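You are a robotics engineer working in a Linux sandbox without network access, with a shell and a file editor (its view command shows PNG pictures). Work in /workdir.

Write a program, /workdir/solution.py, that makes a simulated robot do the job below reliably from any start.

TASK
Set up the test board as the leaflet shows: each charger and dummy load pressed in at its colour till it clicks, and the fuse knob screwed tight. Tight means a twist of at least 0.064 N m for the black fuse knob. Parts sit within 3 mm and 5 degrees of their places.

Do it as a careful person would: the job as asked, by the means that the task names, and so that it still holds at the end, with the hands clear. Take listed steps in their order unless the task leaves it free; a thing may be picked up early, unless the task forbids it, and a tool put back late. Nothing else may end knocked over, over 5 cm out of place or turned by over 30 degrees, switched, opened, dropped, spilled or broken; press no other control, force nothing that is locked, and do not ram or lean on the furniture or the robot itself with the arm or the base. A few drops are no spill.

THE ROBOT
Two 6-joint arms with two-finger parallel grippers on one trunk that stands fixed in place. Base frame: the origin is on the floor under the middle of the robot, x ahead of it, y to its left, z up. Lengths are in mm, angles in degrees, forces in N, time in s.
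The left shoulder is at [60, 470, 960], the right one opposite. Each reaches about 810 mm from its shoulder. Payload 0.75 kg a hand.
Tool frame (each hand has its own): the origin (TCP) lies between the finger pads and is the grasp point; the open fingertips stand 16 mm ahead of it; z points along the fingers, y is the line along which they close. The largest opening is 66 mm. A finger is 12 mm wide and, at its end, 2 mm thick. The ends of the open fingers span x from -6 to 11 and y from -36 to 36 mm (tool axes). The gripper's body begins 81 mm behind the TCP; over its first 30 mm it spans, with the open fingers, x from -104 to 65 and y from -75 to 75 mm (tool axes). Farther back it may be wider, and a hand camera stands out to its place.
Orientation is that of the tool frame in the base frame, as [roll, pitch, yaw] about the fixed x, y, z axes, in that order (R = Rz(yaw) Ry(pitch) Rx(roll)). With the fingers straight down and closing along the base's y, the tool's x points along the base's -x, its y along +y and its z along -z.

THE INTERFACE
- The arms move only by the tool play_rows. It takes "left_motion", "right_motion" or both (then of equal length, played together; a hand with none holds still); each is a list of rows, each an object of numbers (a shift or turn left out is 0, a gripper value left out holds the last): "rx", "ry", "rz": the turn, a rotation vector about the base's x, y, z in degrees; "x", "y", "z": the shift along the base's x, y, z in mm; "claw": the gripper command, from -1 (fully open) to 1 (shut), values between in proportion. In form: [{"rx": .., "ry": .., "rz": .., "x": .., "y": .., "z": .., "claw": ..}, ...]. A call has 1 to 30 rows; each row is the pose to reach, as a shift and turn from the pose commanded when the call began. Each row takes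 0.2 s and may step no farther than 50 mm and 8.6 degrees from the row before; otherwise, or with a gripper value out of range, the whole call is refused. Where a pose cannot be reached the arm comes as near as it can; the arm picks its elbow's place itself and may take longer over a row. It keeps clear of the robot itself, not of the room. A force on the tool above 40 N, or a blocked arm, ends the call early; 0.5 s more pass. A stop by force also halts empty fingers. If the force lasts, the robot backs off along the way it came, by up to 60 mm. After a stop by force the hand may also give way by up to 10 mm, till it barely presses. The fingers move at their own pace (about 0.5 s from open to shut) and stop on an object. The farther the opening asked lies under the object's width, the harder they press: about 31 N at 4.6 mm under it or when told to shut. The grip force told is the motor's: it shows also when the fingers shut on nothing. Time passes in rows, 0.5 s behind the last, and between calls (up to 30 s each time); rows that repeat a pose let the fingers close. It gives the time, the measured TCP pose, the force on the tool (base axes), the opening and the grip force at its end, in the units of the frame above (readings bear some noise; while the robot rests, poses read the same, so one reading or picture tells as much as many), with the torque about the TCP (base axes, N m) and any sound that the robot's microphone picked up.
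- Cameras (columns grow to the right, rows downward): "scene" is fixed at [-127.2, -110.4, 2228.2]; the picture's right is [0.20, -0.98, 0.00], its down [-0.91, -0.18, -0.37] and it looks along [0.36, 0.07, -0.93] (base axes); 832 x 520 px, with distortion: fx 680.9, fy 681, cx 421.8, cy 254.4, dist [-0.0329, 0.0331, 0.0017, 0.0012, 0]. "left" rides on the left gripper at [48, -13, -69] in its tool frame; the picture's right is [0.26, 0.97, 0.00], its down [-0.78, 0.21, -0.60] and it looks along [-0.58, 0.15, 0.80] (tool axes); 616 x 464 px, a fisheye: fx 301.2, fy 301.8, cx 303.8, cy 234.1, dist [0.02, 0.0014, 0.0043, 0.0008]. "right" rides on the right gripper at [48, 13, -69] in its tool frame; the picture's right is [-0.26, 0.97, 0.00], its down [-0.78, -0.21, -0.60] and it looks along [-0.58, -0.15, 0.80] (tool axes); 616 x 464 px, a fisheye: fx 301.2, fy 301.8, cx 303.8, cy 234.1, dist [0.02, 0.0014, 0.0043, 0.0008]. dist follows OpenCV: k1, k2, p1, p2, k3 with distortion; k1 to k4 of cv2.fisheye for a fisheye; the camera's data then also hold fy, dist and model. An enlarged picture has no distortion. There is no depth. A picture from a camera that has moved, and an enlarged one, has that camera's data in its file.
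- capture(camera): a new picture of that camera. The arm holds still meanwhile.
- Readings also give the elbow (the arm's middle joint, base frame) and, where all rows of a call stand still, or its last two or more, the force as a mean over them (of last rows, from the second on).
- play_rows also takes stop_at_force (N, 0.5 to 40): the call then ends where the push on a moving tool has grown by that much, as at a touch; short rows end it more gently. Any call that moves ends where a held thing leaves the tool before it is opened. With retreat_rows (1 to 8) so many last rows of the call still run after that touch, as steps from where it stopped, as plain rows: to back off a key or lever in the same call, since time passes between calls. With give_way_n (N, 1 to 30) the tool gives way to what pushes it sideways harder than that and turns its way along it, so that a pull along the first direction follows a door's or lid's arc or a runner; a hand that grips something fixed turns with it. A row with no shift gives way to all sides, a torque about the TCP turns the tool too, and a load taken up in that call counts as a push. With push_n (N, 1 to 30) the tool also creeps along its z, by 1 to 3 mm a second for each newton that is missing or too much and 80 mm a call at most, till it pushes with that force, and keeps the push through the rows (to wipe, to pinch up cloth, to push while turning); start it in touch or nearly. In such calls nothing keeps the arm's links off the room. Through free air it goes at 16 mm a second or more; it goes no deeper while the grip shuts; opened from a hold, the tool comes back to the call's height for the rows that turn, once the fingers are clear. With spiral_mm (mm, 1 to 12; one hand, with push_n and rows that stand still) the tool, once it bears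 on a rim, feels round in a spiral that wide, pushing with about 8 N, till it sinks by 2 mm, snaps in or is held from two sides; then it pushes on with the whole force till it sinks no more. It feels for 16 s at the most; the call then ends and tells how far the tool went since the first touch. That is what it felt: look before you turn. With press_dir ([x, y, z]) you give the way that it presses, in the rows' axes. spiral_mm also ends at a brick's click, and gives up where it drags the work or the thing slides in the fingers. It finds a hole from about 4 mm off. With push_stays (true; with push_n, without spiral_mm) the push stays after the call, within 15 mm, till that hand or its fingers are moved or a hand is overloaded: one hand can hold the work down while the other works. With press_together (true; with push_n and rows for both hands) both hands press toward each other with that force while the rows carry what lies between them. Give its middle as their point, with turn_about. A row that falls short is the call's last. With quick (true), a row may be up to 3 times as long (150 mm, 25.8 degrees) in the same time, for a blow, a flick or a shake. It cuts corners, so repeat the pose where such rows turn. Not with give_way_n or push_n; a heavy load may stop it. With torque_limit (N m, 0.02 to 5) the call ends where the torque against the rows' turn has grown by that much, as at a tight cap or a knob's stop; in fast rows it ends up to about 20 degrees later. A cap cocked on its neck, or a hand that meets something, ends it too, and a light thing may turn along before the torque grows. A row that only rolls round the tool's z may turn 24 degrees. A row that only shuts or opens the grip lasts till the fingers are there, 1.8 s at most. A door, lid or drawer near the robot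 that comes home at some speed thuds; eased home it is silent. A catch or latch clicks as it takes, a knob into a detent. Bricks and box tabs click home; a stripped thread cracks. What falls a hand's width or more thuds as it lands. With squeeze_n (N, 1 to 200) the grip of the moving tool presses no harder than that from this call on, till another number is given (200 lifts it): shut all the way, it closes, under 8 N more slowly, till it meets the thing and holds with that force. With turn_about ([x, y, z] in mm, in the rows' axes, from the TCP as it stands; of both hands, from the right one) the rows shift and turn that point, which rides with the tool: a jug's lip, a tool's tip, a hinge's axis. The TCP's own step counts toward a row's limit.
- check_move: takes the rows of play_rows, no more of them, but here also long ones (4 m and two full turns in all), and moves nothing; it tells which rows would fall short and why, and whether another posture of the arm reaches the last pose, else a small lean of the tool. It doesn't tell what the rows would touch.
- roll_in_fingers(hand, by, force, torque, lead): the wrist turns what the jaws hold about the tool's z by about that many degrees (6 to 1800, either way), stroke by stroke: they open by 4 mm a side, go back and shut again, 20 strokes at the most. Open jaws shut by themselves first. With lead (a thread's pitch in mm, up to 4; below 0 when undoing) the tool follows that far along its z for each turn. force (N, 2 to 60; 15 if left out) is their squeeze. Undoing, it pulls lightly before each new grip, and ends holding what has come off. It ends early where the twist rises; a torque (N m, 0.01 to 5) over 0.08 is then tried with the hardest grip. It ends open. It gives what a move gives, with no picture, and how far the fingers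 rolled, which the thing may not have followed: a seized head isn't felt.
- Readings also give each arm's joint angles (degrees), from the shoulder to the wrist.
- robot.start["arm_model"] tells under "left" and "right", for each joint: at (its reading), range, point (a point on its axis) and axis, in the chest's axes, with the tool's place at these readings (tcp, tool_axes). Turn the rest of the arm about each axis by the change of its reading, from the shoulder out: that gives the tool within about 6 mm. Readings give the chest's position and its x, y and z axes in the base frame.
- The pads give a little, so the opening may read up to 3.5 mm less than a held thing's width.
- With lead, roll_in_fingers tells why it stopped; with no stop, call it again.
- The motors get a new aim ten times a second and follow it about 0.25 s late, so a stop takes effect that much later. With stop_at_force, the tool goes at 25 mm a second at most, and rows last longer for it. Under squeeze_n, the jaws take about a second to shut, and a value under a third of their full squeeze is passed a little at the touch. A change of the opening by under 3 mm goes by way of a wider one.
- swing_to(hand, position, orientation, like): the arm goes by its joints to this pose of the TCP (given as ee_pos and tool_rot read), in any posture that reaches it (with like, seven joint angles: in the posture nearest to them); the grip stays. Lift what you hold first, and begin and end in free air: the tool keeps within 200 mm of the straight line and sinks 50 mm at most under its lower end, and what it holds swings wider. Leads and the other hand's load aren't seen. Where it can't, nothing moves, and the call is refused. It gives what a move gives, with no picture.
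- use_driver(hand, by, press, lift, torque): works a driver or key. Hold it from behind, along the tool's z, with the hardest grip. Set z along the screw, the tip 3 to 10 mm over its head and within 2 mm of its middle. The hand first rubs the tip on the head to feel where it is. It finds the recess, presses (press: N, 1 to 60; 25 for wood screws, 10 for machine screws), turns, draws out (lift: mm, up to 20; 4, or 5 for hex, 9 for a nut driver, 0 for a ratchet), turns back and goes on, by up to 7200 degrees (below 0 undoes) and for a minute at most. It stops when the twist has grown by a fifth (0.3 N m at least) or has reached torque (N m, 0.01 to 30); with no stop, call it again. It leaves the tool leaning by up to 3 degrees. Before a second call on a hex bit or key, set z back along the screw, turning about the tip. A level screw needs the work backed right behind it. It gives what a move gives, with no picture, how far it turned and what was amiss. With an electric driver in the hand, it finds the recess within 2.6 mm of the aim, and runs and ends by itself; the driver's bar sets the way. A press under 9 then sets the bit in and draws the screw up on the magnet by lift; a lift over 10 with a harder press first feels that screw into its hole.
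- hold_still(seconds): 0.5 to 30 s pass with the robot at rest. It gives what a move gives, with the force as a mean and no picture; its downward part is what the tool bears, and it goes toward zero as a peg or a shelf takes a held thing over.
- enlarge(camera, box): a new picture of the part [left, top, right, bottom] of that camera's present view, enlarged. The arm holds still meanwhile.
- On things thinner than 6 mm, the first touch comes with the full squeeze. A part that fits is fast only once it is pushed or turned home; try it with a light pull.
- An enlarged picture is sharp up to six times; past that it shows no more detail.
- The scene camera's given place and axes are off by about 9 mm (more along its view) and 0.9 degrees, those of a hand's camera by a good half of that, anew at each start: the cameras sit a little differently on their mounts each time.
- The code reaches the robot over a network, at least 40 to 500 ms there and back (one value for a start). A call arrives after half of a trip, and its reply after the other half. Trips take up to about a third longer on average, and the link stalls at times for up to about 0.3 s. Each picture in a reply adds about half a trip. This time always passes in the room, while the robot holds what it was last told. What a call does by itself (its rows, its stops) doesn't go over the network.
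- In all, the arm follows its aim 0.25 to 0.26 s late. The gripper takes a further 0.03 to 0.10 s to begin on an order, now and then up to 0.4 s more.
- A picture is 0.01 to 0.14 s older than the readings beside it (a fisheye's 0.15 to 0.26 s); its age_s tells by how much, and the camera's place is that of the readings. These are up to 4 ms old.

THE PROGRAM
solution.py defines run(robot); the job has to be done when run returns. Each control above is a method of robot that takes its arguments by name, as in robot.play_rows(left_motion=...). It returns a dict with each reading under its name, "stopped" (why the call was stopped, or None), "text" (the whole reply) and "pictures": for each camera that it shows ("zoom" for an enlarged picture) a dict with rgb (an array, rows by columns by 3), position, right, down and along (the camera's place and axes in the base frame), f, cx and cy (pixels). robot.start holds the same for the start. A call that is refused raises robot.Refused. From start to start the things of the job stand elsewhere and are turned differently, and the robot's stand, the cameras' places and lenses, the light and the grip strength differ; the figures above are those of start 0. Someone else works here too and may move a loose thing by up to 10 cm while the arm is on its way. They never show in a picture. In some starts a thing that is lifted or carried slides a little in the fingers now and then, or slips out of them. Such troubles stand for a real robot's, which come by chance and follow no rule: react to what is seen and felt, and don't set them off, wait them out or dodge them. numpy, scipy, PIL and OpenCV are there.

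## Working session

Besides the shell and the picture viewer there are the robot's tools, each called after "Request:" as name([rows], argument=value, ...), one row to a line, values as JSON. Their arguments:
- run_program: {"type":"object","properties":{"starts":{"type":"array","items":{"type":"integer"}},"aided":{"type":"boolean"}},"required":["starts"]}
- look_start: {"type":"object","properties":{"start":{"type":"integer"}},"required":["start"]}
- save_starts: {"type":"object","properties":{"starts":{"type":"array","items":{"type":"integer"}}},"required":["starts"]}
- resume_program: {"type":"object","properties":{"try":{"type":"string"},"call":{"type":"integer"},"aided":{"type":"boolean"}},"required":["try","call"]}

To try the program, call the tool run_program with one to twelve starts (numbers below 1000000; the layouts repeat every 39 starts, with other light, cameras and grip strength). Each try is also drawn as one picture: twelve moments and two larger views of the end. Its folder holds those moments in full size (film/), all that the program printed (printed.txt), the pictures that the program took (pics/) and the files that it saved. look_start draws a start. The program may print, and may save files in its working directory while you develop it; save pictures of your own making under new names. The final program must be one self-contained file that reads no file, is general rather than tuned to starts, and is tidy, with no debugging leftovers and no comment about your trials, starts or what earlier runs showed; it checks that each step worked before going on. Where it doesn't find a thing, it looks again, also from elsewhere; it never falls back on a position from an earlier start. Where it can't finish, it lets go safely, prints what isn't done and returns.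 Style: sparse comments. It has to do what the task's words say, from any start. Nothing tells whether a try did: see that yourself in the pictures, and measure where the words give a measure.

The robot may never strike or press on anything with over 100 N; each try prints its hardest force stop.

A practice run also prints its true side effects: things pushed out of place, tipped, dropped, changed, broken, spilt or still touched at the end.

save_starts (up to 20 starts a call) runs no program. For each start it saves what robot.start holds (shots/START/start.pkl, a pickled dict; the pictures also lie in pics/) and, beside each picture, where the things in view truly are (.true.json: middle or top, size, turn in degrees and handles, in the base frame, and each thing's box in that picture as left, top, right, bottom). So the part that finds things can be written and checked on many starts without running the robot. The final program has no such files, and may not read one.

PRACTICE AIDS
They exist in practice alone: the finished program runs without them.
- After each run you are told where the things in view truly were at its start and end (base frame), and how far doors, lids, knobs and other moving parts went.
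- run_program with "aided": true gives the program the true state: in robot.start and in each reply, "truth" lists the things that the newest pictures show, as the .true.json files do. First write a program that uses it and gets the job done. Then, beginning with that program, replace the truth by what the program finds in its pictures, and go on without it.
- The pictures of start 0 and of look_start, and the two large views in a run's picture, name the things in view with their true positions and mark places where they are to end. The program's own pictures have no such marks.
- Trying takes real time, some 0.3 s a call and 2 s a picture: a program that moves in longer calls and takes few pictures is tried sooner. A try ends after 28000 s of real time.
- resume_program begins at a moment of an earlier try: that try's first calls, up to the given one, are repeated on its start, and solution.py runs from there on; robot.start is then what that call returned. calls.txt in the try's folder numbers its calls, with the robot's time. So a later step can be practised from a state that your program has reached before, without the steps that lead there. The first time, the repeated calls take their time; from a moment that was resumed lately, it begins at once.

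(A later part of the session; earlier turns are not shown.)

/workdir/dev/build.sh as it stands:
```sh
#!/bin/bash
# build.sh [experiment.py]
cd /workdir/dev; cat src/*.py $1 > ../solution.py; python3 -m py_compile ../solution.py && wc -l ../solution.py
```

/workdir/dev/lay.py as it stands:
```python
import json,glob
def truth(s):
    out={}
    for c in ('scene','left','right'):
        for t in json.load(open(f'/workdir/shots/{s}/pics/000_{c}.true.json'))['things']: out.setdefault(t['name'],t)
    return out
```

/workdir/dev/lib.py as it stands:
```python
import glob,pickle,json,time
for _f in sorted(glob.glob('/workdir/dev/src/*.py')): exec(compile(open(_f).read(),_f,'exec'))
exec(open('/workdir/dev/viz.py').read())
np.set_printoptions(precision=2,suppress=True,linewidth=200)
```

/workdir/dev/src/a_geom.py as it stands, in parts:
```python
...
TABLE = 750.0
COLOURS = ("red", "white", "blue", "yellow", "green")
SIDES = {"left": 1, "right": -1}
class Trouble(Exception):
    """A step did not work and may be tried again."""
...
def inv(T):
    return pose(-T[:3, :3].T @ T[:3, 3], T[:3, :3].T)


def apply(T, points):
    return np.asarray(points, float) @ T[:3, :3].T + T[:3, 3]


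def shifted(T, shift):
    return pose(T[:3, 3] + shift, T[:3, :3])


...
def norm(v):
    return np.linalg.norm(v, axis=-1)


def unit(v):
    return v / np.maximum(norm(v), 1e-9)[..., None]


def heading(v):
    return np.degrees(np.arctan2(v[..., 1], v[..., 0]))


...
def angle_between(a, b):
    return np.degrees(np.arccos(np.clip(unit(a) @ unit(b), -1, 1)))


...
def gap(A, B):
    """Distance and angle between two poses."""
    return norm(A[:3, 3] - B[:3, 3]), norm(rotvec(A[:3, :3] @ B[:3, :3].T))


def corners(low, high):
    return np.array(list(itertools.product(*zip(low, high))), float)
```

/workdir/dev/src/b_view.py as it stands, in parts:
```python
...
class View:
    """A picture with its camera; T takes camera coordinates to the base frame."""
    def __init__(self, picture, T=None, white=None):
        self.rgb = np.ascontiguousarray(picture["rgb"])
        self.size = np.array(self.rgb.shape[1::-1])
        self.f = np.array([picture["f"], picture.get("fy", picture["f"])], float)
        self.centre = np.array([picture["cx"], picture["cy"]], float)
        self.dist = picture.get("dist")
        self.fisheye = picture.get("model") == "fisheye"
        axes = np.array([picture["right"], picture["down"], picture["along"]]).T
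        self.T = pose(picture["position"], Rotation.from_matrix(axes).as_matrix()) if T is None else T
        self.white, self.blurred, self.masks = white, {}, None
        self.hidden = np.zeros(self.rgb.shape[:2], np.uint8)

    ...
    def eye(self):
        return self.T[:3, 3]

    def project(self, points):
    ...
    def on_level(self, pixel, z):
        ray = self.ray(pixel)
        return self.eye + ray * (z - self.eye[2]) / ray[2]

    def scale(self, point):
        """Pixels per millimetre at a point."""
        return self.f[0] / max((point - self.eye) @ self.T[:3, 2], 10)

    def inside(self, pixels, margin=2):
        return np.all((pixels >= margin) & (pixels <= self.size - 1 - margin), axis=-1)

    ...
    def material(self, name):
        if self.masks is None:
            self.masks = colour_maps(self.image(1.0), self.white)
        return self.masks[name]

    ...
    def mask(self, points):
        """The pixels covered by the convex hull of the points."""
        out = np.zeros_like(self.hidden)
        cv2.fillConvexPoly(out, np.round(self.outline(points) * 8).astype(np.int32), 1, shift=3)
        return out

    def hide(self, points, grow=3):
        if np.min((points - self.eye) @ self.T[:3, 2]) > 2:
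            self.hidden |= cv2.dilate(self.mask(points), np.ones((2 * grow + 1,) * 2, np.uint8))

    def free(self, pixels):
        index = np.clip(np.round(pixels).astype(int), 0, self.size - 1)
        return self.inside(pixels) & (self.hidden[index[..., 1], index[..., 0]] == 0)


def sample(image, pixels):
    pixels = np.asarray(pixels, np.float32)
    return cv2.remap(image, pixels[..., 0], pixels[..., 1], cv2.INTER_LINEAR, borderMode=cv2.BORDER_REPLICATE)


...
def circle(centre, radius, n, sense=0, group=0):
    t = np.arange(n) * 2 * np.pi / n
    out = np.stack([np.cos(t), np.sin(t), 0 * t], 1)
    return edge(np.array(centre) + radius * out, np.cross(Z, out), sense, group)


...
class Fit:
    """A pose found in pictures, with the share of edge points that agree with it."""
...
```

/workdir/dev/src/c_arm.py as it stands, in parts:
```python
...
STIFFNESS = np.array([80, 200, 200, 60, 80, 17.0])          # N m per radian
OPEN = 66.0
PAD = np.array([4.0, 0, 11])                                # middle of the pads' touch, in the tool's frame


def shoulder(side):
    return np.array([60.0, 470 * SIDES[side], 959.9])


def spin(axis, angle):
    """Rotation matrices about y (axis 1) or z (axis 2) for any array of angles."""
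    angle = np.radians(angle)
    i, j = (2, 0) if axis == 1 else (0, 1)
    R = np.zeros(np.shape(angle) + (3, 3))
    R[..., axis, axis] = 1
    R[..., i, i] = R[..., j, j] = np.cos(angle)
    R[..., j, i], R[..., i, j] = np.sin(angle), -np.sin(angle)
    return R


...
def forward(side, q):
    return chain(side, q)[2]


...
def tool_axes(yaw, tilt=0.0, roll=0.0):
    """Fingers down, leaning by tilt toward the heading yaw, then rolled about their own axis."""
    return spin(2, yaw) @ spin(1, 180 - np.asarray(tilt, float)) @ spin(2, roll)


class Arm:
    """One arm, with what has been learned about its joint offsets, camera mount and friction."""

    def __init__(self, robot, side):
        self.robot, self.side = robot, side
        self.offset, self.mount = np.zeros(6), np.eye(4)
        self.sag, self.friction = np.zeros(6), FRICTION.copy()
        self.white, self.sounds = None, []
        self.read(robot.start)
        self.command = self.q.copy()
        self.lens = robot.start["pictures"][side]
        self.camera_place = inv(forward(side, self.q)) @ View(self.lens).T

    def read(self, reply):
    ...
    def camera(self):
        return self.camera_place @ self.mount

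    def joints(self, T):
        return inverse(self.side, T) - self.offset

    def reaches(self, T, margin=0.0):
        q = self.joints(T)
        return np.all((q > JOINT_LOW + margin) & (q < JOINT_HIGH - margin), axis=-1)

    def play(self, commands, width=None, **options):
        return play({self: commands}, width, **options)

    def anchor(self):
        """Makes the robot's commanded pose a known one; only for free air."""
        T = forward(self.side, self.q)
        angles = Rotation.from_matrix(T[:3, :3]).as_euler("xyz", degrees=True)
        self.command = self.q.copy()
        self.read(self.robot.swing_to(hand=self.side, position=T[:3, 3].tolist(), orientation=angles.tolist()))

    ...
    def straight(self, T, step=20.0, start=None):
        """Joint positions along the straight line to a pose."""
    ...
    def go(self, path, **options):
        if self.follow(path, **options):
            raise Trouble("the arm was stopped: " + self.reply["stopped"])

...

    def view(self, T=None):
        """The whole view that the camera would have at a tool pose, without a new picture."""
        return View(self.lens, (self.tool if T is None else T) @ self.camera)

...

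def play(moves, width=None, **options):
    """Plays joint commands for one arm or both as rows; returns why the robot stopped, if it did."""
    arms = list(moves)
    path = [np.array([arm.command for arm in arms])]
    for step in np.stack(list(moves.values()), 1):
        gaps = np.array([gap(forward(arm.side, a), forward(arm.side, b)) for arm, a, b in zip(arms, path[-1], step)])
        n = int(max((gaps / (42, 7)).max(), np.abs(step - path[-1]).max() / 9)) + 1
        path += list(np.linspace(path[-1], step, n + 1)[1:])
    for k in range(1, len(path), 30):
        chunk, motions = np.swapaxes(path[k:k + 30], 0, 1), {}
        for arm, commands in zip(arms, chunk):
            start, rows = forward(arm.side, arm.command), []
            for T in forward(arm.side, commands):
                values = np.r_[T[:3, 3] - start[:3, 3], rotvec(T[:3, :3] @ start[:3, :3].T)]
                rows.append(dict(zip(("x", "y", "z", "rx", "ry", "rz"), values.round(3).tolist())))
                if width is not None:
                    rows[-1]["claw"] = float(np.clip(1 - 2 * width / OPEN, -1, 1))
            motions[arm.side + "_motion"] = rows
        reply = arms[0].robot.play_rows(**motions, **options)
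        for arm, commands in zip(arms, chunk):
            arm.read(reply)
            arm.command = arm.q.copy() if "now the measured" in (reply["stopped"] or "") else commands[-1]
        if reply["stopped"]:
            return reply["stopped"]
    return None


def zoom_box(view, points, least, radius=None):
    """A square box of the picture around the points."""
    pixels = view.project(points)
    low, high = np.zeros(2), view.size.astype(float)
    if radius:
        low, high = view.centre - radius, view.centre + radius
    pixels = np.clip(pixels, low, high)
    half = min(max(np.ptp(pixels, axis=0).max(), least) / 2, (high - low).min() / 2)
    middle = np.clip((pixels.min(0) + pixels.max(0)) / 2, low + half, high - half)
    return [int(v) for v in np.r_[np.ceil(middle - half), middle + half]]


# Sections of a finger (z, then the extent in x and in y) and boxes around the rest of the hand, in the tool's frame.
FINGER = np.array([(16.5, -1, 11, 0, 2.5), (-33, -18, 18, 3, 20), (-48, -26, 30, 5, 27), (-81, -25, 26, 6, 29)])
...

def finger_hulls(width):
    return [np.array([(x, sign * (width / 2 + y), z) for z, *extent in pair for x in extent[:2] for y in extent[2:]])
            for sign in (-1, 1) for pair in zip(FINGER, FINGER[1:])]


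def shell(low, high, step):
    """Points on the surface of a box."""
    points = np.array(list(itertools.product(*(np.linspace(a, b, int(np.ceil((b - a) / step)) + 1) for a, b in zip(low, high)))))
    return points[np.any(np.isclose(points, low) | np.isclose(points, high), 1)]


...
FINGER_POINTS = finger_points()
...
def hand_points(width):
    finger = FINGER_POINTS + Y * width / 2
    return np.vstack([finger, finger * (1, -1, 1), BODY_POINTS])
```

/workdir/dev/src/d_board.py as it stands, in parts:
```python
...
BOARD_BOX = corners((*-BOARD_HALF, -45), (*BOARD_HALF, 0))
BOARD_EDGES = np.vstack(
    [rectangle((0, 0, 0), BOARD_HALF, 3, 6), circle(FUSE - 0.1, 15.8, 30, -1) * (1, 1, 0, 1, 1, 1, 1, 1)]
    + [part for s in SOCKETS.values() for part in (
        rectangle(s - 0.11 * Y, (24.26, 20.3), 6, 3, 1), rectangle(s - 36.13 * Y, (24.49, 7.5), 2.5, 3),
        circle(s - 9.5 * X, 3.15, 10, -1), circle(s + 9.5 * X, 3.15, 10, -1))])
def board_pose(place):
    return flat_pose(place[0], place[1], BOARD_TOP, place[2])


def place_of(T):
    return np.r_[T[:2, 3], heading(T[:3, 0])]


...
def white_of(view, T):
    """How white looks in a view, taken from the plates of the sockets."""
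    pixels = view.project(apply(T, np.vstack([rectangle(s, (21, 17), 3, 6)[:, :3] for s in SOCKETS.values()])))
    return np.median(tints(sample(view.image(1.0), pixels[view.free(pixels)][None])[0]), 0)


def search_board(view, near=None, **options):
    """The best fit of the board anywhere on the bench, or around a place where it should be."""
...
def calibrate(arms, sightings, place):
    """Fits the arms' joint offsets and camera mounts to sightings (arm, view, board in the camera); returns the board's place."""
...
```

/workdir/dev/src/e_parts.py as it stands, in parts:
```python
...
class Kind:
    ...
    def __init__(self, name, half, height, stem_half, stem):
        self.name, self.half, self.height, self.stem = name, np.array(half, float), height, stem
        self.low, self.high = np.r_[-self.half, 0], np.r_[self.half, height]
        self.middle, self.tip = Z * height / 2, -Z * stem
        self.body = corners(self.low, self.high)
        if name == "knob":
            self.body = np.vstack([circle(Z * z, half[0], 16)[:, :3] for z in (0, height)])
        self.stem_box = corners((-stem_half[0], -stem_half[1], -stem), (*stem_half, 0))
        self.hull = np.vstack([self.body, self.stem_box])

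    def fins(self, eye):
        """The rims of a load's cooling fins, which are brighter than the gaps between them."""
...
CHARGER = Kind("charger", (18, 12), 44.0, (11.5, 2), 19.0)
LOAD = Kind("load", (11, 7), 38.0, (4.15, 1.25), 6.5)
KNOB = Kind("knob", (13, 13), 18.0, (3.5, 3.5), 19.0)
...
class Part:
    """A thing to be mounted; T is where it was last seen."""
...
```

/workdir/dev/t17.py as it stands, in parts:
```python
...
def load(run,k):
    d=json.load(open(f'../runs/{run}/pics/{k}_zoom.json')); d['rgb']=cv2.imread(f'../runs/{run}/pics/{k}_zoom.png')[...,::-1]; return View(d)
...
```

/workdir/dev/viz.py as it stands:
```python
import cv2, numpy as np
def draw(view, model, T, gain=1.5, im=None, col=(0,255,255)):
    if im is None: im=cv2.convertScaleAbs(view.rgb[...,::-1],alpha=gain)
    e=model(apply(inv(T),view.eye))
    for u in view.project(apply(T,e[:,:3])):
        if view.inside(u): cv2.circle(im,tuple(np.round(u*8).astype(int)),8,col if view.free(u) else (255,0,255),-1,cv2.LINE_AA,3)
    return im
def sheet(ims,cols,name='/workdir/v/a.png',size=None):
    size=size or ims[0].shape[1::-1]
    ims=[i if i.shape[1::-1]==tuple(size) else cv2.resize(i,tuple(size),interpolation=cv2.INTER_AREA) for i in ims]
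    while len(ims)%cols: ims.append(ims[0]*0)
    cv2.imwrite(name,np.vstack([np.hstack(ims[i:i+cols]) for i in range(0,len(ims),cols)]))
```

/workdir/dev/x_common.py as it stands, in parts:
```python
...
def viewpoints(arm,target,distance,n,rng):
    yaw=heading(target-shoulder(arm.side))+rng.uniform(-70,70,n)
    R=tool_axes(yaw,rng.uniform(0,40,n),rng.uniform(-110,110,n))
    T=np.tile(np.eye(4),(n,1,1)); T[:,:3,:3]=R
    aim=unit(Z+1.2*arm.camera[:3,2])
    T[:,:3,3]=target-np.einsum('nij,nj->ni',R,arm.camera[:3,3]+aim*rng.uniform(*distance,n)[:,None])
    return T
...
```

```bash
cd /workdir/dev; python3 - <<'E'
s=open('src/c_arm.py').read()
old=s[s.index("        gaps = np.array([gap(forward"):s.index("        path += list(np.linspace")]
s=s.replace(old,'''        probes = np.linspace(path[-1], step, 5)
        gaps = np.array([gap(*forward(arm.side, probes[k:k + 2, i])) for i, arm in enumerate(arms) for k in range(4)])
        n = int(max(4 * (gaps / (42, 7)).max(), np.abs(step - path[-1]).max() / 9)) + 1
''')
open('src/c_arm.py','w').write(s)
E
ls ../runs/020_start40/pics; python3 - <<'E'
import cv2,glob,numpy as np
ims=[]
for s in (40,41,44,49,52,54):
    f=sorted(glob.glob(f'/workdir/runs/020_start{s}/pics/*zoom.png'))
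    ims.append(cv2.imread(f[0]))
ims=[cv2.resize(i,(760,473)) for i in ims]
cv2.imwrite('/workdir/v/a.png',np.vstack([np.hstack(ims[i:i+2]) for i in (0,2,4)]))
E
```

```text
000_left.json
000_left.png
000_right.json
000_right.png
000_scene.json
000_scene.png
005_zoom.json
005_zoom.png
006_zoom.json
006_zoom.png
007_zoom.json
007_zoom.png
```

View /workdir/v/a.png

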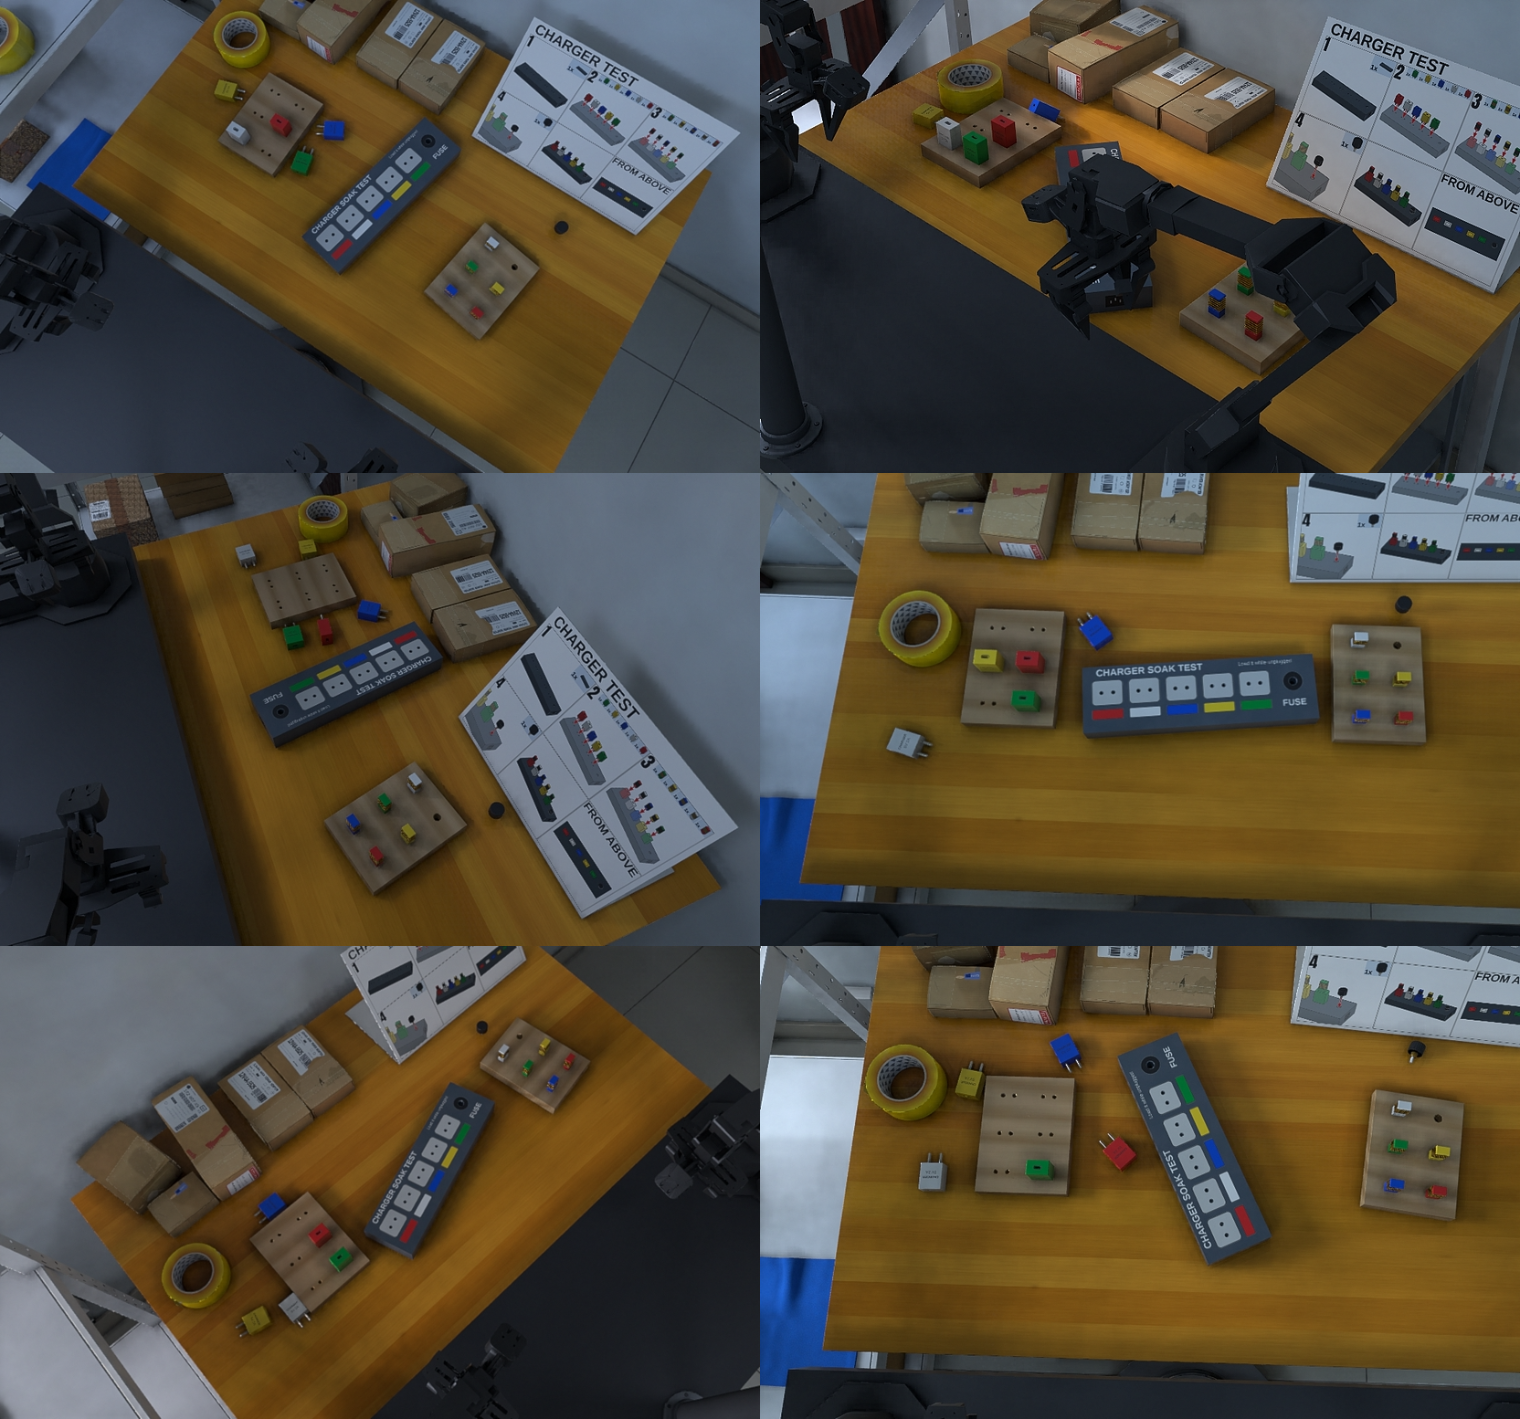

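```bash
cd /workdir/dev
cat > t28.py <<'E'
exec(open('lib.py').read()); exec(open('lay.py').read())
W=np.array([(x,y,770) for x in range(260,741,40) for y in range(-420,561,40)])
out=[]
for f in sorted(glob.glob('../shots/*/pics/000_scene.json'))+sorted(glob.glob('../runs/020*/pics/000_scene.json')):
    d=json.load(open(f)); d['rgb']=np.zeros((520,832,3),np.uint8); v=View(d)
    out.append('%s %s f%d tilt%d in%.2f'%(f.split('/')[2][-7:],v.eye.round().astype(int).tolist(),v.f[0],angle_between(v.eye-(500,50,750),Z),v.inside(v.project(W)).mean()))
print(' | '.join(out))
E
python3 t28.py
```

```text
Traceback (most recent call last):
  File "/workdir/dev/t28.py", line 6, in <module>
    out.append('%s %s f%d tilt%d in%.2f'%(f.split('/')[2][-7:],v.eye.round().astype(int).tolist(),v.f[0],angle_between(v.eye-(500,50,750),Z),v.inside(v.project(W)).mean()))
                                                                                                                                                      ~~~~~~~~~^^^
  File "/workdir/dev/src/b_view.py", line 33, in project
    xy = xy * (1 + k[0] * r ** 2 + k[1] * r ** 4 + 2 * (xy @ k[[3, 2]])[..., None]) + r ** 2 * k[[3, 2]]
                                                             ~^^^^^^^^
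TypeError: list indices must be integers or slices, not list
```

```bash
cd /workdir/dev; sed -i 's/self.dist = picture.get("dist")/self.dist = None if picture.get("dist") is None else np.array(picture["dist"])/' src/b_view.py; python3 t28.py; cat ../runs/020_start41/pics/005_zoom.json; cat ../runs/020_start41/pics/000_scene.json
```

```text
0 [-127, -110, 2228] f680 tilt23 in1.00 | 1 [303, -4, 1925] f575 tilt9 in1.00 | 10 [106, -526, 1750] f611 tilt34 in0.98 | 11 [222, 119, 1914] f497 tilt13 in1.00 | 12 [185, -229, 1819] f602 tilt21 in0.99 | 13 [60, 246, 2235] f680 tilt17 in1.00 | 14 [294, -268, 1890] f655 tilt18 in0.99 | 15 [265, -231, 1894] f552 tilt17 in1.00 | 16 [215, -168, 1889] f590 tilt17 in1.00 | 17 [55, -536, 1682] f608 tilt38 in0.99 | 18 [162, -186, 1864] f583 tilt20 in1.00 | 19 [138, -238, 1853] f600 tilt22 in0.99 | 2 [131, -231, 1896] f584 tilt22 in1.00 | 20 [255, -125, 1923] f598 tilt14 in1.00 | 21 [50, -236, 2176] f680 tilt20 in1.00 | 22 [118, -418, 2140] f680 tilt23 in1.00 | 23 [385, -868, 1660] f593 tilt45 in1.00 | 24 [131, 170, 2189] f680 tilt15 in1.00 | 25 [72, -95, 2227] f680 tilt17 in1.00 | 26 [371, -254, 1858] f575 tilt16 in0.97 | 27 [168, 12, 1900] f650 tilt16 in1.00 | 28 [305, -101, 1913] f621 tilt11 in1.00 | 29 [-35, -601, 1640] f608 tilt43 in1.00 | 3 [202, -242, 1892] f590 tilt20 in1.00 | 30 [209, -281, 1888] f616 tilt21 in0.99 | 31 [44, -59, 1854] f627 tilt22 in1.00 | 32 [231, -330, 1811] f649 tilt23 in0.96 | 33 [299, -95, 1935] f680 tilt11 in1.00 | 34 [183, -176, 1838] f659 tilt19 in1.00 | 35 [-384, -805, 2245] f680 tilt39 in1.00 | 36 [282, -156, 1869] f632 tilt14 in1.00 | 37 [248, -159, 1873] f660 tilt16 in0.99 | 38 [269, 30, 1887] f668 tilt11 in1.00 | 39 [92, -52, 1900] f591 tilt20 in1.00 | 4 [276, -106, 1901] f608 tilt13 in0.99 | 5 [40, 33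, 2244] f680 tilt17 in1.00 | 6 [165, 98, 1875] f634 tilt16 in1.00 | 7 [185, 165, 1907] f557 tilt16 in1.00 | 8 [166, -137, 1869] f590 tilt18 in1.00 | 9 [194, -140, 1912] f616 tilt17 in1.00 | start40 [263, -208, 1893] f596 tilt17 in1.00 | start41 [-660, -987, 1939] f680 tilt52 in1.00 | start42 [257, -199, 1914] f591 tilt16 in1.00 | start43 [322, -29, 1918] f626 tilt9 in1.00 | start44 [284, -563, 1734] f618 tilt33 in0.98 | start45 [147, -322, 1880] f619 tilt24 in0.99 | start46 [191, -198, 1876] f609 tilt19 in0.97 | start47 [112, -34, 1878] f631 tilt19 in0.99 | start49 [203, -44, 1931] f673 tilt14 in1.00 | start52 [32, 334, 2207] f673 tilt20 in0.99 | start54 [262, 15, 1917] f620 tilt11 in1.00 | start60 [129, -294, 2190] f680 tilt19 in1.00
{"position": [-660.1, -986.9, 1939.3], "right": [0.6592, -0.752, 0.0], "down": [-0.4379, -0.3839, -0.813], "along": [0.6113, 0.5359, -0.5823], "f": 1287.6, "cx": 411.3, "cy": 177.6, "age_s": 0.121}{"position": [-660.1, -986.9, 1939.3], "right": [0.6592, -0.752, 0.0], "down": [-0.4379, -0.3839, -0.813], "along": [0.6113, 0.5359, -0.5823], "f": 680.9, "cx": 421.8, "cy": 254.4, "fy": 681.0, "dist": [-0.0329, 0.0331, 0.0017, 0.0012, 0], "model": "radial", "age_s": 0.135}
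```

```bash
cd /workdir/dev
python3 - <<'E'
s=open('src/c_arm.py').read()
a=s.index('def finger_hulls'); b=s.index('def shell')
s=s[:a]+s[b:]
a=s.index('    def view(self, T=None):'); b=s.index('def play(moves')
s=s[:a]+'''    def outline(self, width):
        """Points on the hand and on what it holds, in the tool's frame."""
        points = hand_points(width)
        return points if self.part is None else np.vstack([points, apply(self.held, self.part.kind.shell)])

    def mask_hand(self, view, tool, width, grow):
        for sign in (-1, 1):
            finger = (FINGER_POINTS + Y * width / 2) * (1, sign, 1)
            for piece in (finger[finger[:, 2] > -34], finger[finger[:, 2] < -33]):
                view.hide(apply(tool, piece), grow)

    def sight(self, tools, points, width=OPEN):
        """The share of the points that the camera would see from each of the tool poses."""
        view = View(self.lens, self.camera)
        self.mask_hand(view, np.eye(4), width, 3)
        if self.part is not None:
            view.hide(apply(self.held, self.part.kind.hull))
        pixels = view.project((points - tools[:, None, :3, 3]) @ tools[:, :3, :3])
        return (view.free(pixels) & np.all(np.abs(pixels - view.centre) < ZOOM_FIELD, -1)).mean(1)

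    def look(self, points):
        """An enlarged picture around the points."""
        whole = View(self.lens, self.tool @ self.camera)
        pixels = np.clip(whole.project(points), whole.centre - ZOOM_FIELD, whole.centre + ZOOM_FIELD)
        half = whole.size * np.clip((np.ptp(pixels, axis=0) / whole.size).max(), 0.16, (2 * ZOOM_FIELD / whole.size).min()) / 2
        slack = ZOOM_FIELD - half
        middle = np.clip((pixels.min(0) + pixels.max(0)) / 2, whole.centre - slack, whole.centre + slack)
        box = [int(v) for v in np.r_[middle - half, middle + half]]
        view = View(self.robot.enlarge(camera=self.side, box=box)["pictures"]["zoom"], white=self.white)
        view.arm, view.q, view.told = self, self.q, inv(forward(self.side, self.q)) @ view.T
        self.place(view)
        self.mask_hand(view, self.tool, self.width, 4)
        return view

    def place(self, view):
        view.T = forward(self.side, view.q + self.offset) @ view.told @ self.mount


'''+s[b:]
a=s.index('def zoom_box'); b=s.index('# Sections of a finger')
s=s[:a]+s[b:]
# hand model before the arm class
i=s.index('# Sections of a finger'); hand=s[i:]; s=s[:i].rstrip()+'\n'
s=s.replace('class Arm:',hand.rstrip()+'\n\n\nclass Arm:')
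s=s.replace("OPEN = 66.0\n","OPEN = 66.0\nZOOM_FIELD = np.array([255.0, 195])                         # how far from a picture's centre zooms reach\n")
s=s.replace("self.white, self.sounds = None, []","self.white, self.sounds = None, []\n        self.part, self.held = None, None")
open('src/c_arm.py','w').write(s)
s=open('src/b_view.py').read()
s=s.replace('''        if np.min((points - self.eye) @ self.T[:3, 2]) > 2:
            self.hidden |= cv2.dilate(self.mask(points), np.ones((2 * grow + 1,) * 2, np.uint8))
''','''        self.hidden = self.hidden | cv2.dilate(self.mask(points), disc(grow))
''')
s=s.replace('''        out = np.zeros_like(self.hidden)
        cv2.fillConvexPoly(out, np.round(self.outline(points) * 8).astype(np.int32), 1, shift=3)
''','''        out, points = np.zeros_like(self.hidden), points[(points - self.eye) @ self.T[:3, 2] > 4]
        if len(points) > 2:
            cv2.fillConvexPoly(out, np.round(self.outline(points) * 8).astype(np.int32), 1, shift=3)
''')
s=s.replace('''def sample(image, pixels):''','''def disc(radius):
    steps = np.arange(-int(radius), int(radius) + 1)
    return (np.hypot(*np.meshgrid(steps, steps)) <= radius + 0.45).astype(np.uint8)


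def sample(image, pixels):''')
open('src/b_view.py','w').write(s)
s=open('src/e_parts.py').read()
s=s.replace('''        self.hull = np.vstack([self.body, self.stem_box])
''','''        self.hull = np.vstack([self.body, self.stem_box])
        self.shell = np.vstack([shell(self.low, self.high, 9), shell(*self.stem_box[[0, -1]], 9)])
''')
open('src/e_parts.py','w').write(s.rstrip()+'\n')
E
cat > src/f_bench.py <<'E'

# ---------------------------------------------------------------- the bench

GRID_LOW, GRID_HIGH, CELL = np.array([0.0, -800]), np.array([1000.0, 900]), 2.0
GRID = np.stack(np.meshgrid(*(np.arange(a, b, CELL) for a, b in zip(GRID_LOW, GRID_HIGH)), [TABLE], indexing="ij"), -1)[:, :, 0]
BLOCK_HALF, BLOCK_TOP = np.array([75.0, 100]), TABLE + 26
BLOCK_BOX = corners((*-BLOCK_HALF, -26), (*BLOCK_HALF, 0))
ROLL_TOP = TABLE + 48
ROLL_BOX = np.vstack([circle(Z * z, 60.5, 24)[:, :3] for z in (0, -48)])


def cells(points):
    index = np.clip(np.round((points[..., :2] - GRID_LOW) / CELL).astype(int), 0, np.array(GRID.shape[:2]) - 1)
    return index[..., 0], index[..., 1]


def footprint(points):
    out = np.zeros(GRID.shape[:2], np.uint8)
    outline = cv2.convexHull(((points[:, :2] - GRID_LOW) / CELL)[:, ::-1].astype(np.float32))
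    return cv2.fillConvexPoly(out, np.round(outline * 8).astype(np.int32), 1, shift=3) > 0


class Relief:
    """Heights over the bench, grown sideways by several margins."""

    def __init__(self, heights, margins=(2, 4, 6, 10), above=2.5):
        self.margins = np.array(margins)
        self.layers = np.dstack([cv2.dilate(heights, disc(m / CELL)) for m in margins]) + above

    def room(self, tools, points):
        """The widest margin that the points keep at each tool pose, or 0."""
        world = points @ np.swapaxes(tools[..., :3, :3], -1, -2) + tools[..., None, :3, 3]
        return ((world[..., 2:] > self.layers[cells(world)]).all(-2) * self.margins).max(-1)


class Bench:
    """Where the things are, and which parts of the bench have been seen bare."""

    def __init__(self):
        self.board, self.blocks, self.roll = None, [], None
        self.parts = [Part(kind, colour) for kind in (CHARGER, LOAD) for colour in COLOURS] + [Part(KNOB, "black")]
        self.seen, self.bare = np.zeros((2,) + GRID.shape[:2], bool)

    def solids(self, without=()):
        """The convex pieces of all known things."""
        found = [apply(T, BLOCK_BOX) for T in self.blocks]
        found += [apply(T, box) for T, box, name in ((self.board, BOARD_BOX, "board"), (self.roll, ROLL_BOX, "roll"))
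                  if T is not None and name not in without]
        return found + [apply(part.T, piece) for part in self.parts if part.T is not None and part not in without
                        for piece in (part.kind.body, part.kind.stem_box)]

    def note_bare(self, view):
        known = np.zeros_like(view.hidden)
        for solid in self.solids():
            known |= view.mask(solid)
        known = cv2.dilate(known, disc(2 + 4 * view.scale(view.on_level(view.centre, TABLE))))
        pixels = view.project(GRID)
        seen = view.free(pixels) & ((GRID - view.eye) @ view.T[:3, 2] > 10)
        self.seen |= seen
        self.bare |= seen & (sample((view.material("bench") | known).astype(np.uint8), pixels) > 0)

    def heights(self, without=()):
        """What isn't known counts as tall where it joins the things behind and beside the bench."""
        unknown = cv2.morphologyEx((~self.bare).astype(np.uint8), cv2.MORPH_OPEN, disc(3))
        labels = ndimage.label(unknown)[0]
        x, y = GRID[..., 0], GRID[..., 1]
        tall = (labels == labels[-1, 0]) & (unknown > 0) & ((x > 600) | (y > 560) | (self.seen & (x > 330)))
        heights = (TABLE + np.select([tall, x < 185, unknown & (x > 290)], [280, 95, 55], unknown * 6.0)).astype(np.float32)
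        for solid in self.solids(without):
            covered = footprint(solid)
            heights[covered] = np.maximum(heights[covered], solid[:, 2].max())
        return heights
E
cat > src/i_job.py <<'E'

# ---------------------------------------------------------------- the job

OVERVIEWS = {"left": [(460, 130), (520, 410)], "right": [(460, -30), (520, -310)]}


def patch(centre, half, n=7):
    """A square grid of points around a centre."""
    steps = np.linspace(-half, half, n)
    return np.array([(x, y, 0) for x in steps for y in steps]) + centre


class Job:
    def __init__(self, robot):
        self.arms = [Arm(robot, side) for side in SIDES]
        self.bench = Bench()
        self.random = np.random.default_rng(1)

    # Moving and looking

    def ways_up(self, arm, q):
        """Ways from joint positions into freer air, each as (straight part, further positions)."""
        T = forward(arm.side, q + arm.offset)
        hub = np.r_[q[0], 0, 100, 0, 75, q[5]]
        ways = [([q], []), ([q], [hub])]
        for rise in (40, 90, 150):
            path = np.vstack([q, arm.straight(shifted(T, Z * rise), 22, T)])
            if path[:, 2].min() > 16 and path[:, 4].min() > 7 and np.abs(np.diff(path, axis=0)).max() < 25:
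                ways += [(list(path) + [path[-1]], more) for more in ([], [hub])]
        return ways

    def travel(self, arm, goal, width=None):
        """Takes an arm to joint positions on a way that keeps clear of everything; the other arm makes room."""
        for other in self.arms:
            if other is not arm and norm(other.q - parked(other.side)) > 8 and np.any(goal != parked(arm.side)):
                self.park(other)
        relief = Relief(self.bench.heights([arm.part]), (4, 10, 20), 10)
        points, options = arm.outline(max(arm.width, width or 0)), []
        for (up, out), (down, back) in itertools.product(self.ways_up(arm, arm.q), self.ways_up(arm, goal)):
            stops = [up[-1]] + out + back + [down[-1]]
            middle = [q for a, b in zip(stops, stops[1:]) for q in np.linspace(a, b, int(np.abs((b - a) * PACE).max()) + 2)[1:]]
            room = relief.room(forward(arm.side, np.array(middle) + arm.offset), points).min()
            options.append((len(up + middle + down) - 2.5 * room + 1000 * (room == 0), up[1:] + middle + down[-2::-1]))
        cost, path = min(options, key=lambda option: option[0])
        if cost > 900:
            raise Trouble("there is no clear way for the " + arm.side + " arm")
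        arm.go(path, width=width)

    def park(self, arm):
        self.travel(arm, parked(arm.side))

    def viewpoints(self, arm, points, distance, lowest):
        """Clear and reachable tool poses that face the points, with the share of them that each shows."""
        n, draw, target = 2500, self.random.uniform, points.mean(0)
        T = np.tile(np.eye(4), (n, 1, 1))
        T[:, :3, :3] = tool_axes(heading(target - shoulder(arm.side)) + draw(-80, 80, n), draw(-20, 40, n), draw(-130, 130, n))
        aim = unit(Z + draw(0.3, 1.6, (n, 1)) * arm.camera[:3, 2])
        T[:, :3, 3] = target - np.einsum("nij,nj->ni", T[:, :3, :3], arm.camera[:3, 3] + aim * draw(*distance, (n, 1)))
        T = T[arm.reaches(T, 6) & (T[:, 2, 3] > lowest) & (T[:, 1, 3] < 500) & (T[:, 0, 3] > 240)]
        T = T[Relief(self.bench.heights([arm.part]), (30,), 30).room(T, arm.outline(OPEN)) > 0]
        if not len(T):
            raise Trouble("there is no place to look from")
        return T, arm.sight(T, points, OPEN if arm.part is None else arm.width)

    def overlook(self, arm, points, distance, lowest=880):
        """A picture of the points from as straight above as can be."""
        T, shown = self.viewpoints(arm, points, distance, lowest)
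        steep = unit((T @ arm.camera)[:, :3, 3] - points.mean(0))[:, 2]
        best = np.argmax(shown + 1.5 * steep - np.abs(arm.joints(T) - arm.q).max(1) / 900)
        self.travel(arm, arm.joints(T[best]), OPEN if arm.part is None else None)
        return arm.look(points)

    def overviews(self, arm):
        return [self.overlook(arm, patch((*centre, TABLE), 240), (430, 560), 1075) for centre in OVERVIEWS[arm.side]]

    def sight_board(self, arm, count):
        """Looks at the board from postures that differ as much as can be."""
        points = apply(self.bench.board, BOARD_BOX * (1.15, 1.6, 1))
        T, shown = self.viewpoints(arm, apply(self.bench.board, BOARD_EDGES[::12, :3]), (230, 350), 940)
        Q = arm.joints(T[shown >= np.quantile(shown, 0.6)])
        chosen = [np.argmax(norm(Q - Q.mean(0)))]
        while len(chosen) < count:
            chosen.append(np.argmax(np.min([norm((Q - Q[k]) * (2, 1.5, 1, 1.5, 1.5, 0.7)) for k in chosen], 0)))
        for k in sorted(chosen, key=lambda k: Q[k, 5]):
            self.travel(arm, Q[k], OPEN)
            view = arm.look(points)
            fit = search_board(view, place_of(self.bench.board), sigma=(30, 30, 15, 5, 5, 5))
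            if fit.share > 0.75 and fit.count > 200:
                view.white = arm.white = white_of(view, fit.T)
                yield arm, view, inv(view.T) @ fit.T

    def prepare(self):
        """Finds the board, and learns from it how the arms and their cameras truly stand."""
        bench, views, sightings = self.bench, [], []
        for arm in self.arms:
            arm.anchor()
        for arm in self.arms:
            views += self.overviews(arm)
        fit = max((search_board(view, sigma=(40, 40, 15, 4, 4, 10)) for view in views[::2]), key=Fit.merit)
        if fit.share < 0.6:
            raise Trouble("the board was not found")
        bench.board = board_pose(place_of(fit.T))
        for arm in self.arms[::-1]:
            sightings += self.sight_board(arm, 4)
        place, cost = calibrate(self.arms, sightings, place_of(bench.board))
        bench.board = board_pose(place)
        for view in views + [view for _, view, _ in sightings]:
            view.arm.place(view)
            view.white, view.masks = view.arm.white, None
        return views, sightings, cost
E
python3 - <<'E'
s=open('/workdir/dev/src/c_arm.py').read()
s=s.replace('''def spin(axis''','''def parked(side):
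    return np.array([-70.0 * SIDES[side], -40, 122, 0, 98, 0])


def spin(axis''')
s=s.replace("OPEN = 66.0\n","PACE = np.array([0.25, 0.25, 0.25, 0.18, 0.18, 0.15])        # rows per degree\nOPEN = 66.0\n")
open('/workdir/dev/src/c_arm.py','w').write(s)
E
cat > x_log.py <<'E'

import pickle
np.set_printoptions(precision=2,suppress=True,linewidth=200)
def strip(v):
    return dict(rgb=v.rgb,f=v.f[0],cx=v.centre[0],cy=v.centre[1],position=v.eye,right=v.T[:3,0],down=v.T[:3,1],along=v.T[:3,2],hidden=v.hidden,white=v.white)
E
cat > e16.py <<'E'
def run(robot):
    job=Job(robot); views,S,cost=job.prepare()
    print(place_of(job.bench.board),round(cost,1),len(S))
    pickle.dump(dict(views=[strip(v) for v in views],sight=[(a.side,strip(v),v.q,v.told,s) for a,v,s in S],board=job.bench.board,cal=[(a.offset,a.mount,a.white) for a in job.arms]),open('log.pkl','wb'))
E
./build.sh "x_log.py e16.py"; python3 -c "
exec(open('lib.py').read()); print(forward('left',parked('left'))[:3,3],forward('left',np.r_[0,0,100,0,75,0])[:3,3])"
```

```text
1052 ../solution.py
[ 111.37  328.85 1070.33] [ 432.85  470.   1008.87]
```

Request:
run_program(starts=[41,44])

```text
start 41: the program crashed; ended at 2 s after 2 calls; force stops 0; side effects: none; picture: runs/021_start41/film.png
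truly, at the start (base frame, mm): test board middle [405.0, 38.0, 772.0], turned -131.0 degrees; red charger middle [460.0, 316.0, 788.0], turned -90.0 degrees; red dummy load middle [352.0, -306.0, 792.0], turned -92.0 degrees; white charger middle [394.0, 384.0, 788.0], turned -90.0 degrees; white dummy load middle [486.0, -243.0, 792.0], turned -92.0 degrees; blue charger middle [583.0, 329.0, 772.0], turned -115.0 degrees; blue dummy load middle [354.0, -238.0, 792.0], turned -92.0 degrees; yellow charger middle [442.0, 491.0, 762.0], turned 8.0 degrees; yellow dummy load middle [417.0, -308.0, 792.0], turned -92.0 degrees; green charger middle [394.0, 316.0, 788.0], turned -90.0 degrees; green dummy load middle [420.0, -240.0, 792.0], turned -92.0 degrees; black fuse knob middle [565.0, -347.0, 769.0], turned 133.0 degrees; load block middle [419.0, -274.0, 763.0], turned -92.0 degrees; charger block middle [460.0, 350.0, 763.0], turned -90.0 degrees; packing tape roll middle [550.0, 503.0, 774.0], turned -88.0 degrees
truly, at the end (base frame, mm): test board middle [405.0, 38.0, 772.0], turned -131.0 degrees; red charger middle [460.0, 316.0, 788.0], turned -90.0 degrees; red dummy load middle [352.0, -306.0, 792.0], turned -92.0 degrees; white charger middle [394.0, 384.0, 788.0], turned -90.0 degrees; white dummy load middle [486.0, -243.0, 792.0], turned -92.0 degrees; blue charger middle [583.0, 329.0, 772.0], turned -115.0 degrees; blue dummy load middle [354.0, -238.0, 792.0], turned -92.0 degrees; yellow charger middle [442.0, 491.0, 762.0], turned 8.0 degrees; yellow dummy load middle [417.0, -308.0, 792.0], turned -92.0 degrees; green charger middle [394.0, 316.0, 788.0], turned -90.0 degrees; green dummy load middle [420.0, -240.0, 792.0], turned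 -92.0 degrees; black fuse knob middle [565.0, -347.0, 769.0], turned 133.0 degrees; load block middle [419.0, -274.0, 763.0], turned -92.0 degrees; charger block middle [460.0, 350.0, 763.0], turned -90.0 degrees; packing tape roll middle [550.0, 503.0, 774.0], turned -88.0 degrees
Traceback (most recent call last):
  File "solution.py", line 1050, in run
    job=Job(robot); views,S,cost=job.prepare()
                                 ~~~~~~~~~~~^^
  File "solution.py", line 1031, in prepare
    views += self.overviews(arm)
             ~~~~~~~~~~~~~~^^^^^
  File "solution.py", line 1007, in overviews
    return [self.overlook(arm, patch((*centre, TABLE), 240), (430, 560), 1075) for centre in OVERVIEWS[arm.side]]
            ~~~~~~~~~~~~~^^^^^^^^^^^^^^^^^^^^^^^^^^^^^^^^^^^^^^^^^^^^^^^^^^^^^
  File "solution.py", line 1000, in overlook
    T, shown = self.viewpoints(arm, points, distance, lowest)
               ~~~~~~~~~~~~~~~^^^^^^^^^^^^^^^^^^^^^^^^^^^^^^^
  File "solution.py", line 993, in viewpoints
    T = T[Relief(self.bench.heights([arm.part]), (30,), 30).room(T, arm.outline(OPEN)) > 0]
                 ~~~~~~~~~~~~~~~~~~^^^^^^^^^^^^
  File "solution.py", line 929, in heights
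    heights = (TABLE + np.select([tall, x < 185, unknown & (x > 290)], [280, 95, 55], unknown * 6.0)).astype(np.float32)
                       ~~~~~~~~~^^^^^^^^^^^^^^^^^^^^^^^^^^^^^^^^^^^^^^^^^^^^^^^^^^^^^^^^^^^^^^^^^^^^
TypeError: invalid entry 2 in condlist: should be boolean ndarray

start 44: the program crashed; ended at 2 s after 2 calls; force stops 0; side effects: none; picture: runs/021_start44/film.png
truly, at the start (base frame, mm): test board middle [511.0, 68.0, 772.0], turned -173.0 degrees; red charger middle [514.0, 220.0, 768.0], turned 62.0 degrees; red dummy load middle [422.0, -290.0, 792.0], turned -77.0 degrees; white charger middle [419.0, 497.0, 762.0], turned 0.0 degrees; white dummy load middle [536.0, -194.0, 792.0], turned -77.0 degrees; blue charger middle [633.0, 229.0, 762.0], turned -128.0 degrees; blue dummy load middle [407.0, -224.0, 792.0], turned -77.0 degrees; yellow charger middle [561.0, 460.0, 762.0], turned 172.0 degrees; yellow dummy load middle [487.0, -275.0, 792.0], turned -77.0 degrees; green charger middle [446.0, 236.0, 762.0], turned -6.0 degrees; green dummy load middle [472.0, -209.0, 792.0], turned -77.0 degrees; black fuse knob middle [653.0, -290.0, 769.0], turned -142.0 degrees; charger block middle [510.0, 350.0, 763.0], turned -90.0 degrees; load block middle [479.0, -242.0, 763.0], turned -77.0 degrees; free end of the full spare tape roll middle [324.0, 739.0, 984.0], turned to 0.0 degrees (shut -10.0, open 178.0); packing tape roll middle [630.0, 546.0, 774.0], turned -100.0 degrees
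truly, at the end (base frame, mm): test board middle [511.0, 68.0, 772.0], turned -173.0 degrees; red charger middle [514.0, 220.0, 768.0], turned 62.0 degrees; red dummy load middle [422.0, -290.0, 792.0], turned -77.0 degrees; white charger middle [419.0, 497.0, 762.0], turned 0.0 degrees; white dummy load middle [536.0, -194.0, 792.0], turned -77.0 degrees; blue charger middle [633.0, 229.0, 762.0], turned -128.0 degrees; blue dummy load middle [407.0, -224.0, 792.0], turned -77.0 degrees; yellow charger middle [561.0, 460.0, 762.0], turned 172.0 degrees; yellow dummy load middle [487.0, -275.0, 792.0], turned -77.0 degrees; green charger middle [446.0, 236.0, 762.0], turned -6.0 degrees; green dummy load middle [472.0, -209.0, 792.0], turned -77.0 degrees; black fuse knob middle [653.0, -290.0, 769.0], turned -142.0 degrees; charger block middle [510.0, 350.0, 763.0], turned -90.0 degrees; load block middle [479.0, -242.0, 763.0], turned -77.0 degrees; free end of the full spare tape roll middle [324.0, 739.0, 984.0], turned to 0.0 degrees (shut -10.0, open 178.0); packing tape roll middle [630.0, 546.0, 774.0], turned -100.0 degrees
truly, parts that move: free end of the full spare tape roll turns from -10 (shut) to 178 (open) degrees: 0 at the start, 0 to 0 on the way, 0 at the end
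Traceback (most recent call last):
  File "solution.py", line 1050, in run
    job=Job(robot); views,S,cost=job.prepare()
                                 ~~~~~~~~~~~^^
  File "solution.py", line 1031, in prepare
    views += self.overviews(arm)
             ~~~~~~~~~~~~~~^^^^^
  File "solution.py", line 1007, in overviews
    return [self.overlook(arm, patch((*centre, TABLE), 240), (430, 560), 1075) for centre in OVERVIEWS[arm.side]]
            ~~~~~~~~~~~~~^^^^^^^^^^^^^^^^^^^^^^^^^^^^^^^^^^^^^^^^^^^^^^^^^^^^^
  File "solution.py", line 1000, in overlook
    T, shown = self.viewpoints(arm, points, distance, lowest)
               ~~~~~~~~~~~~~~~^^^^^^^^^^^^^^^^^^^^^^^^^^^^^^^
  File "solution.py", line 993, in viewpoints
    T = T[Relief(self.bench.heights([arm.part]), (30,), 30).room(T, arm.outline(OPEN)) > 0]
                 ~~~~~~~~~~~~~~~~~~^^^^^^^^^^^^
  File "solution.py", line 929, in heights
    heights = (TABLE + np.select([tall, x < 185, unknown & (x > 290)], [280, 95, 55], unknown * 6.0)).astype(np.float32)
                       ~~~~~~~~~^^^^^^^^^^^^^^^^^^^^^^^^^^^^^^^^^^^^^^^^^^^^^^^^^^^^^^^^^^^^^^^^^^^^
TypeError: invalid entry 2 in condlist: should be boolean ndarray
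```

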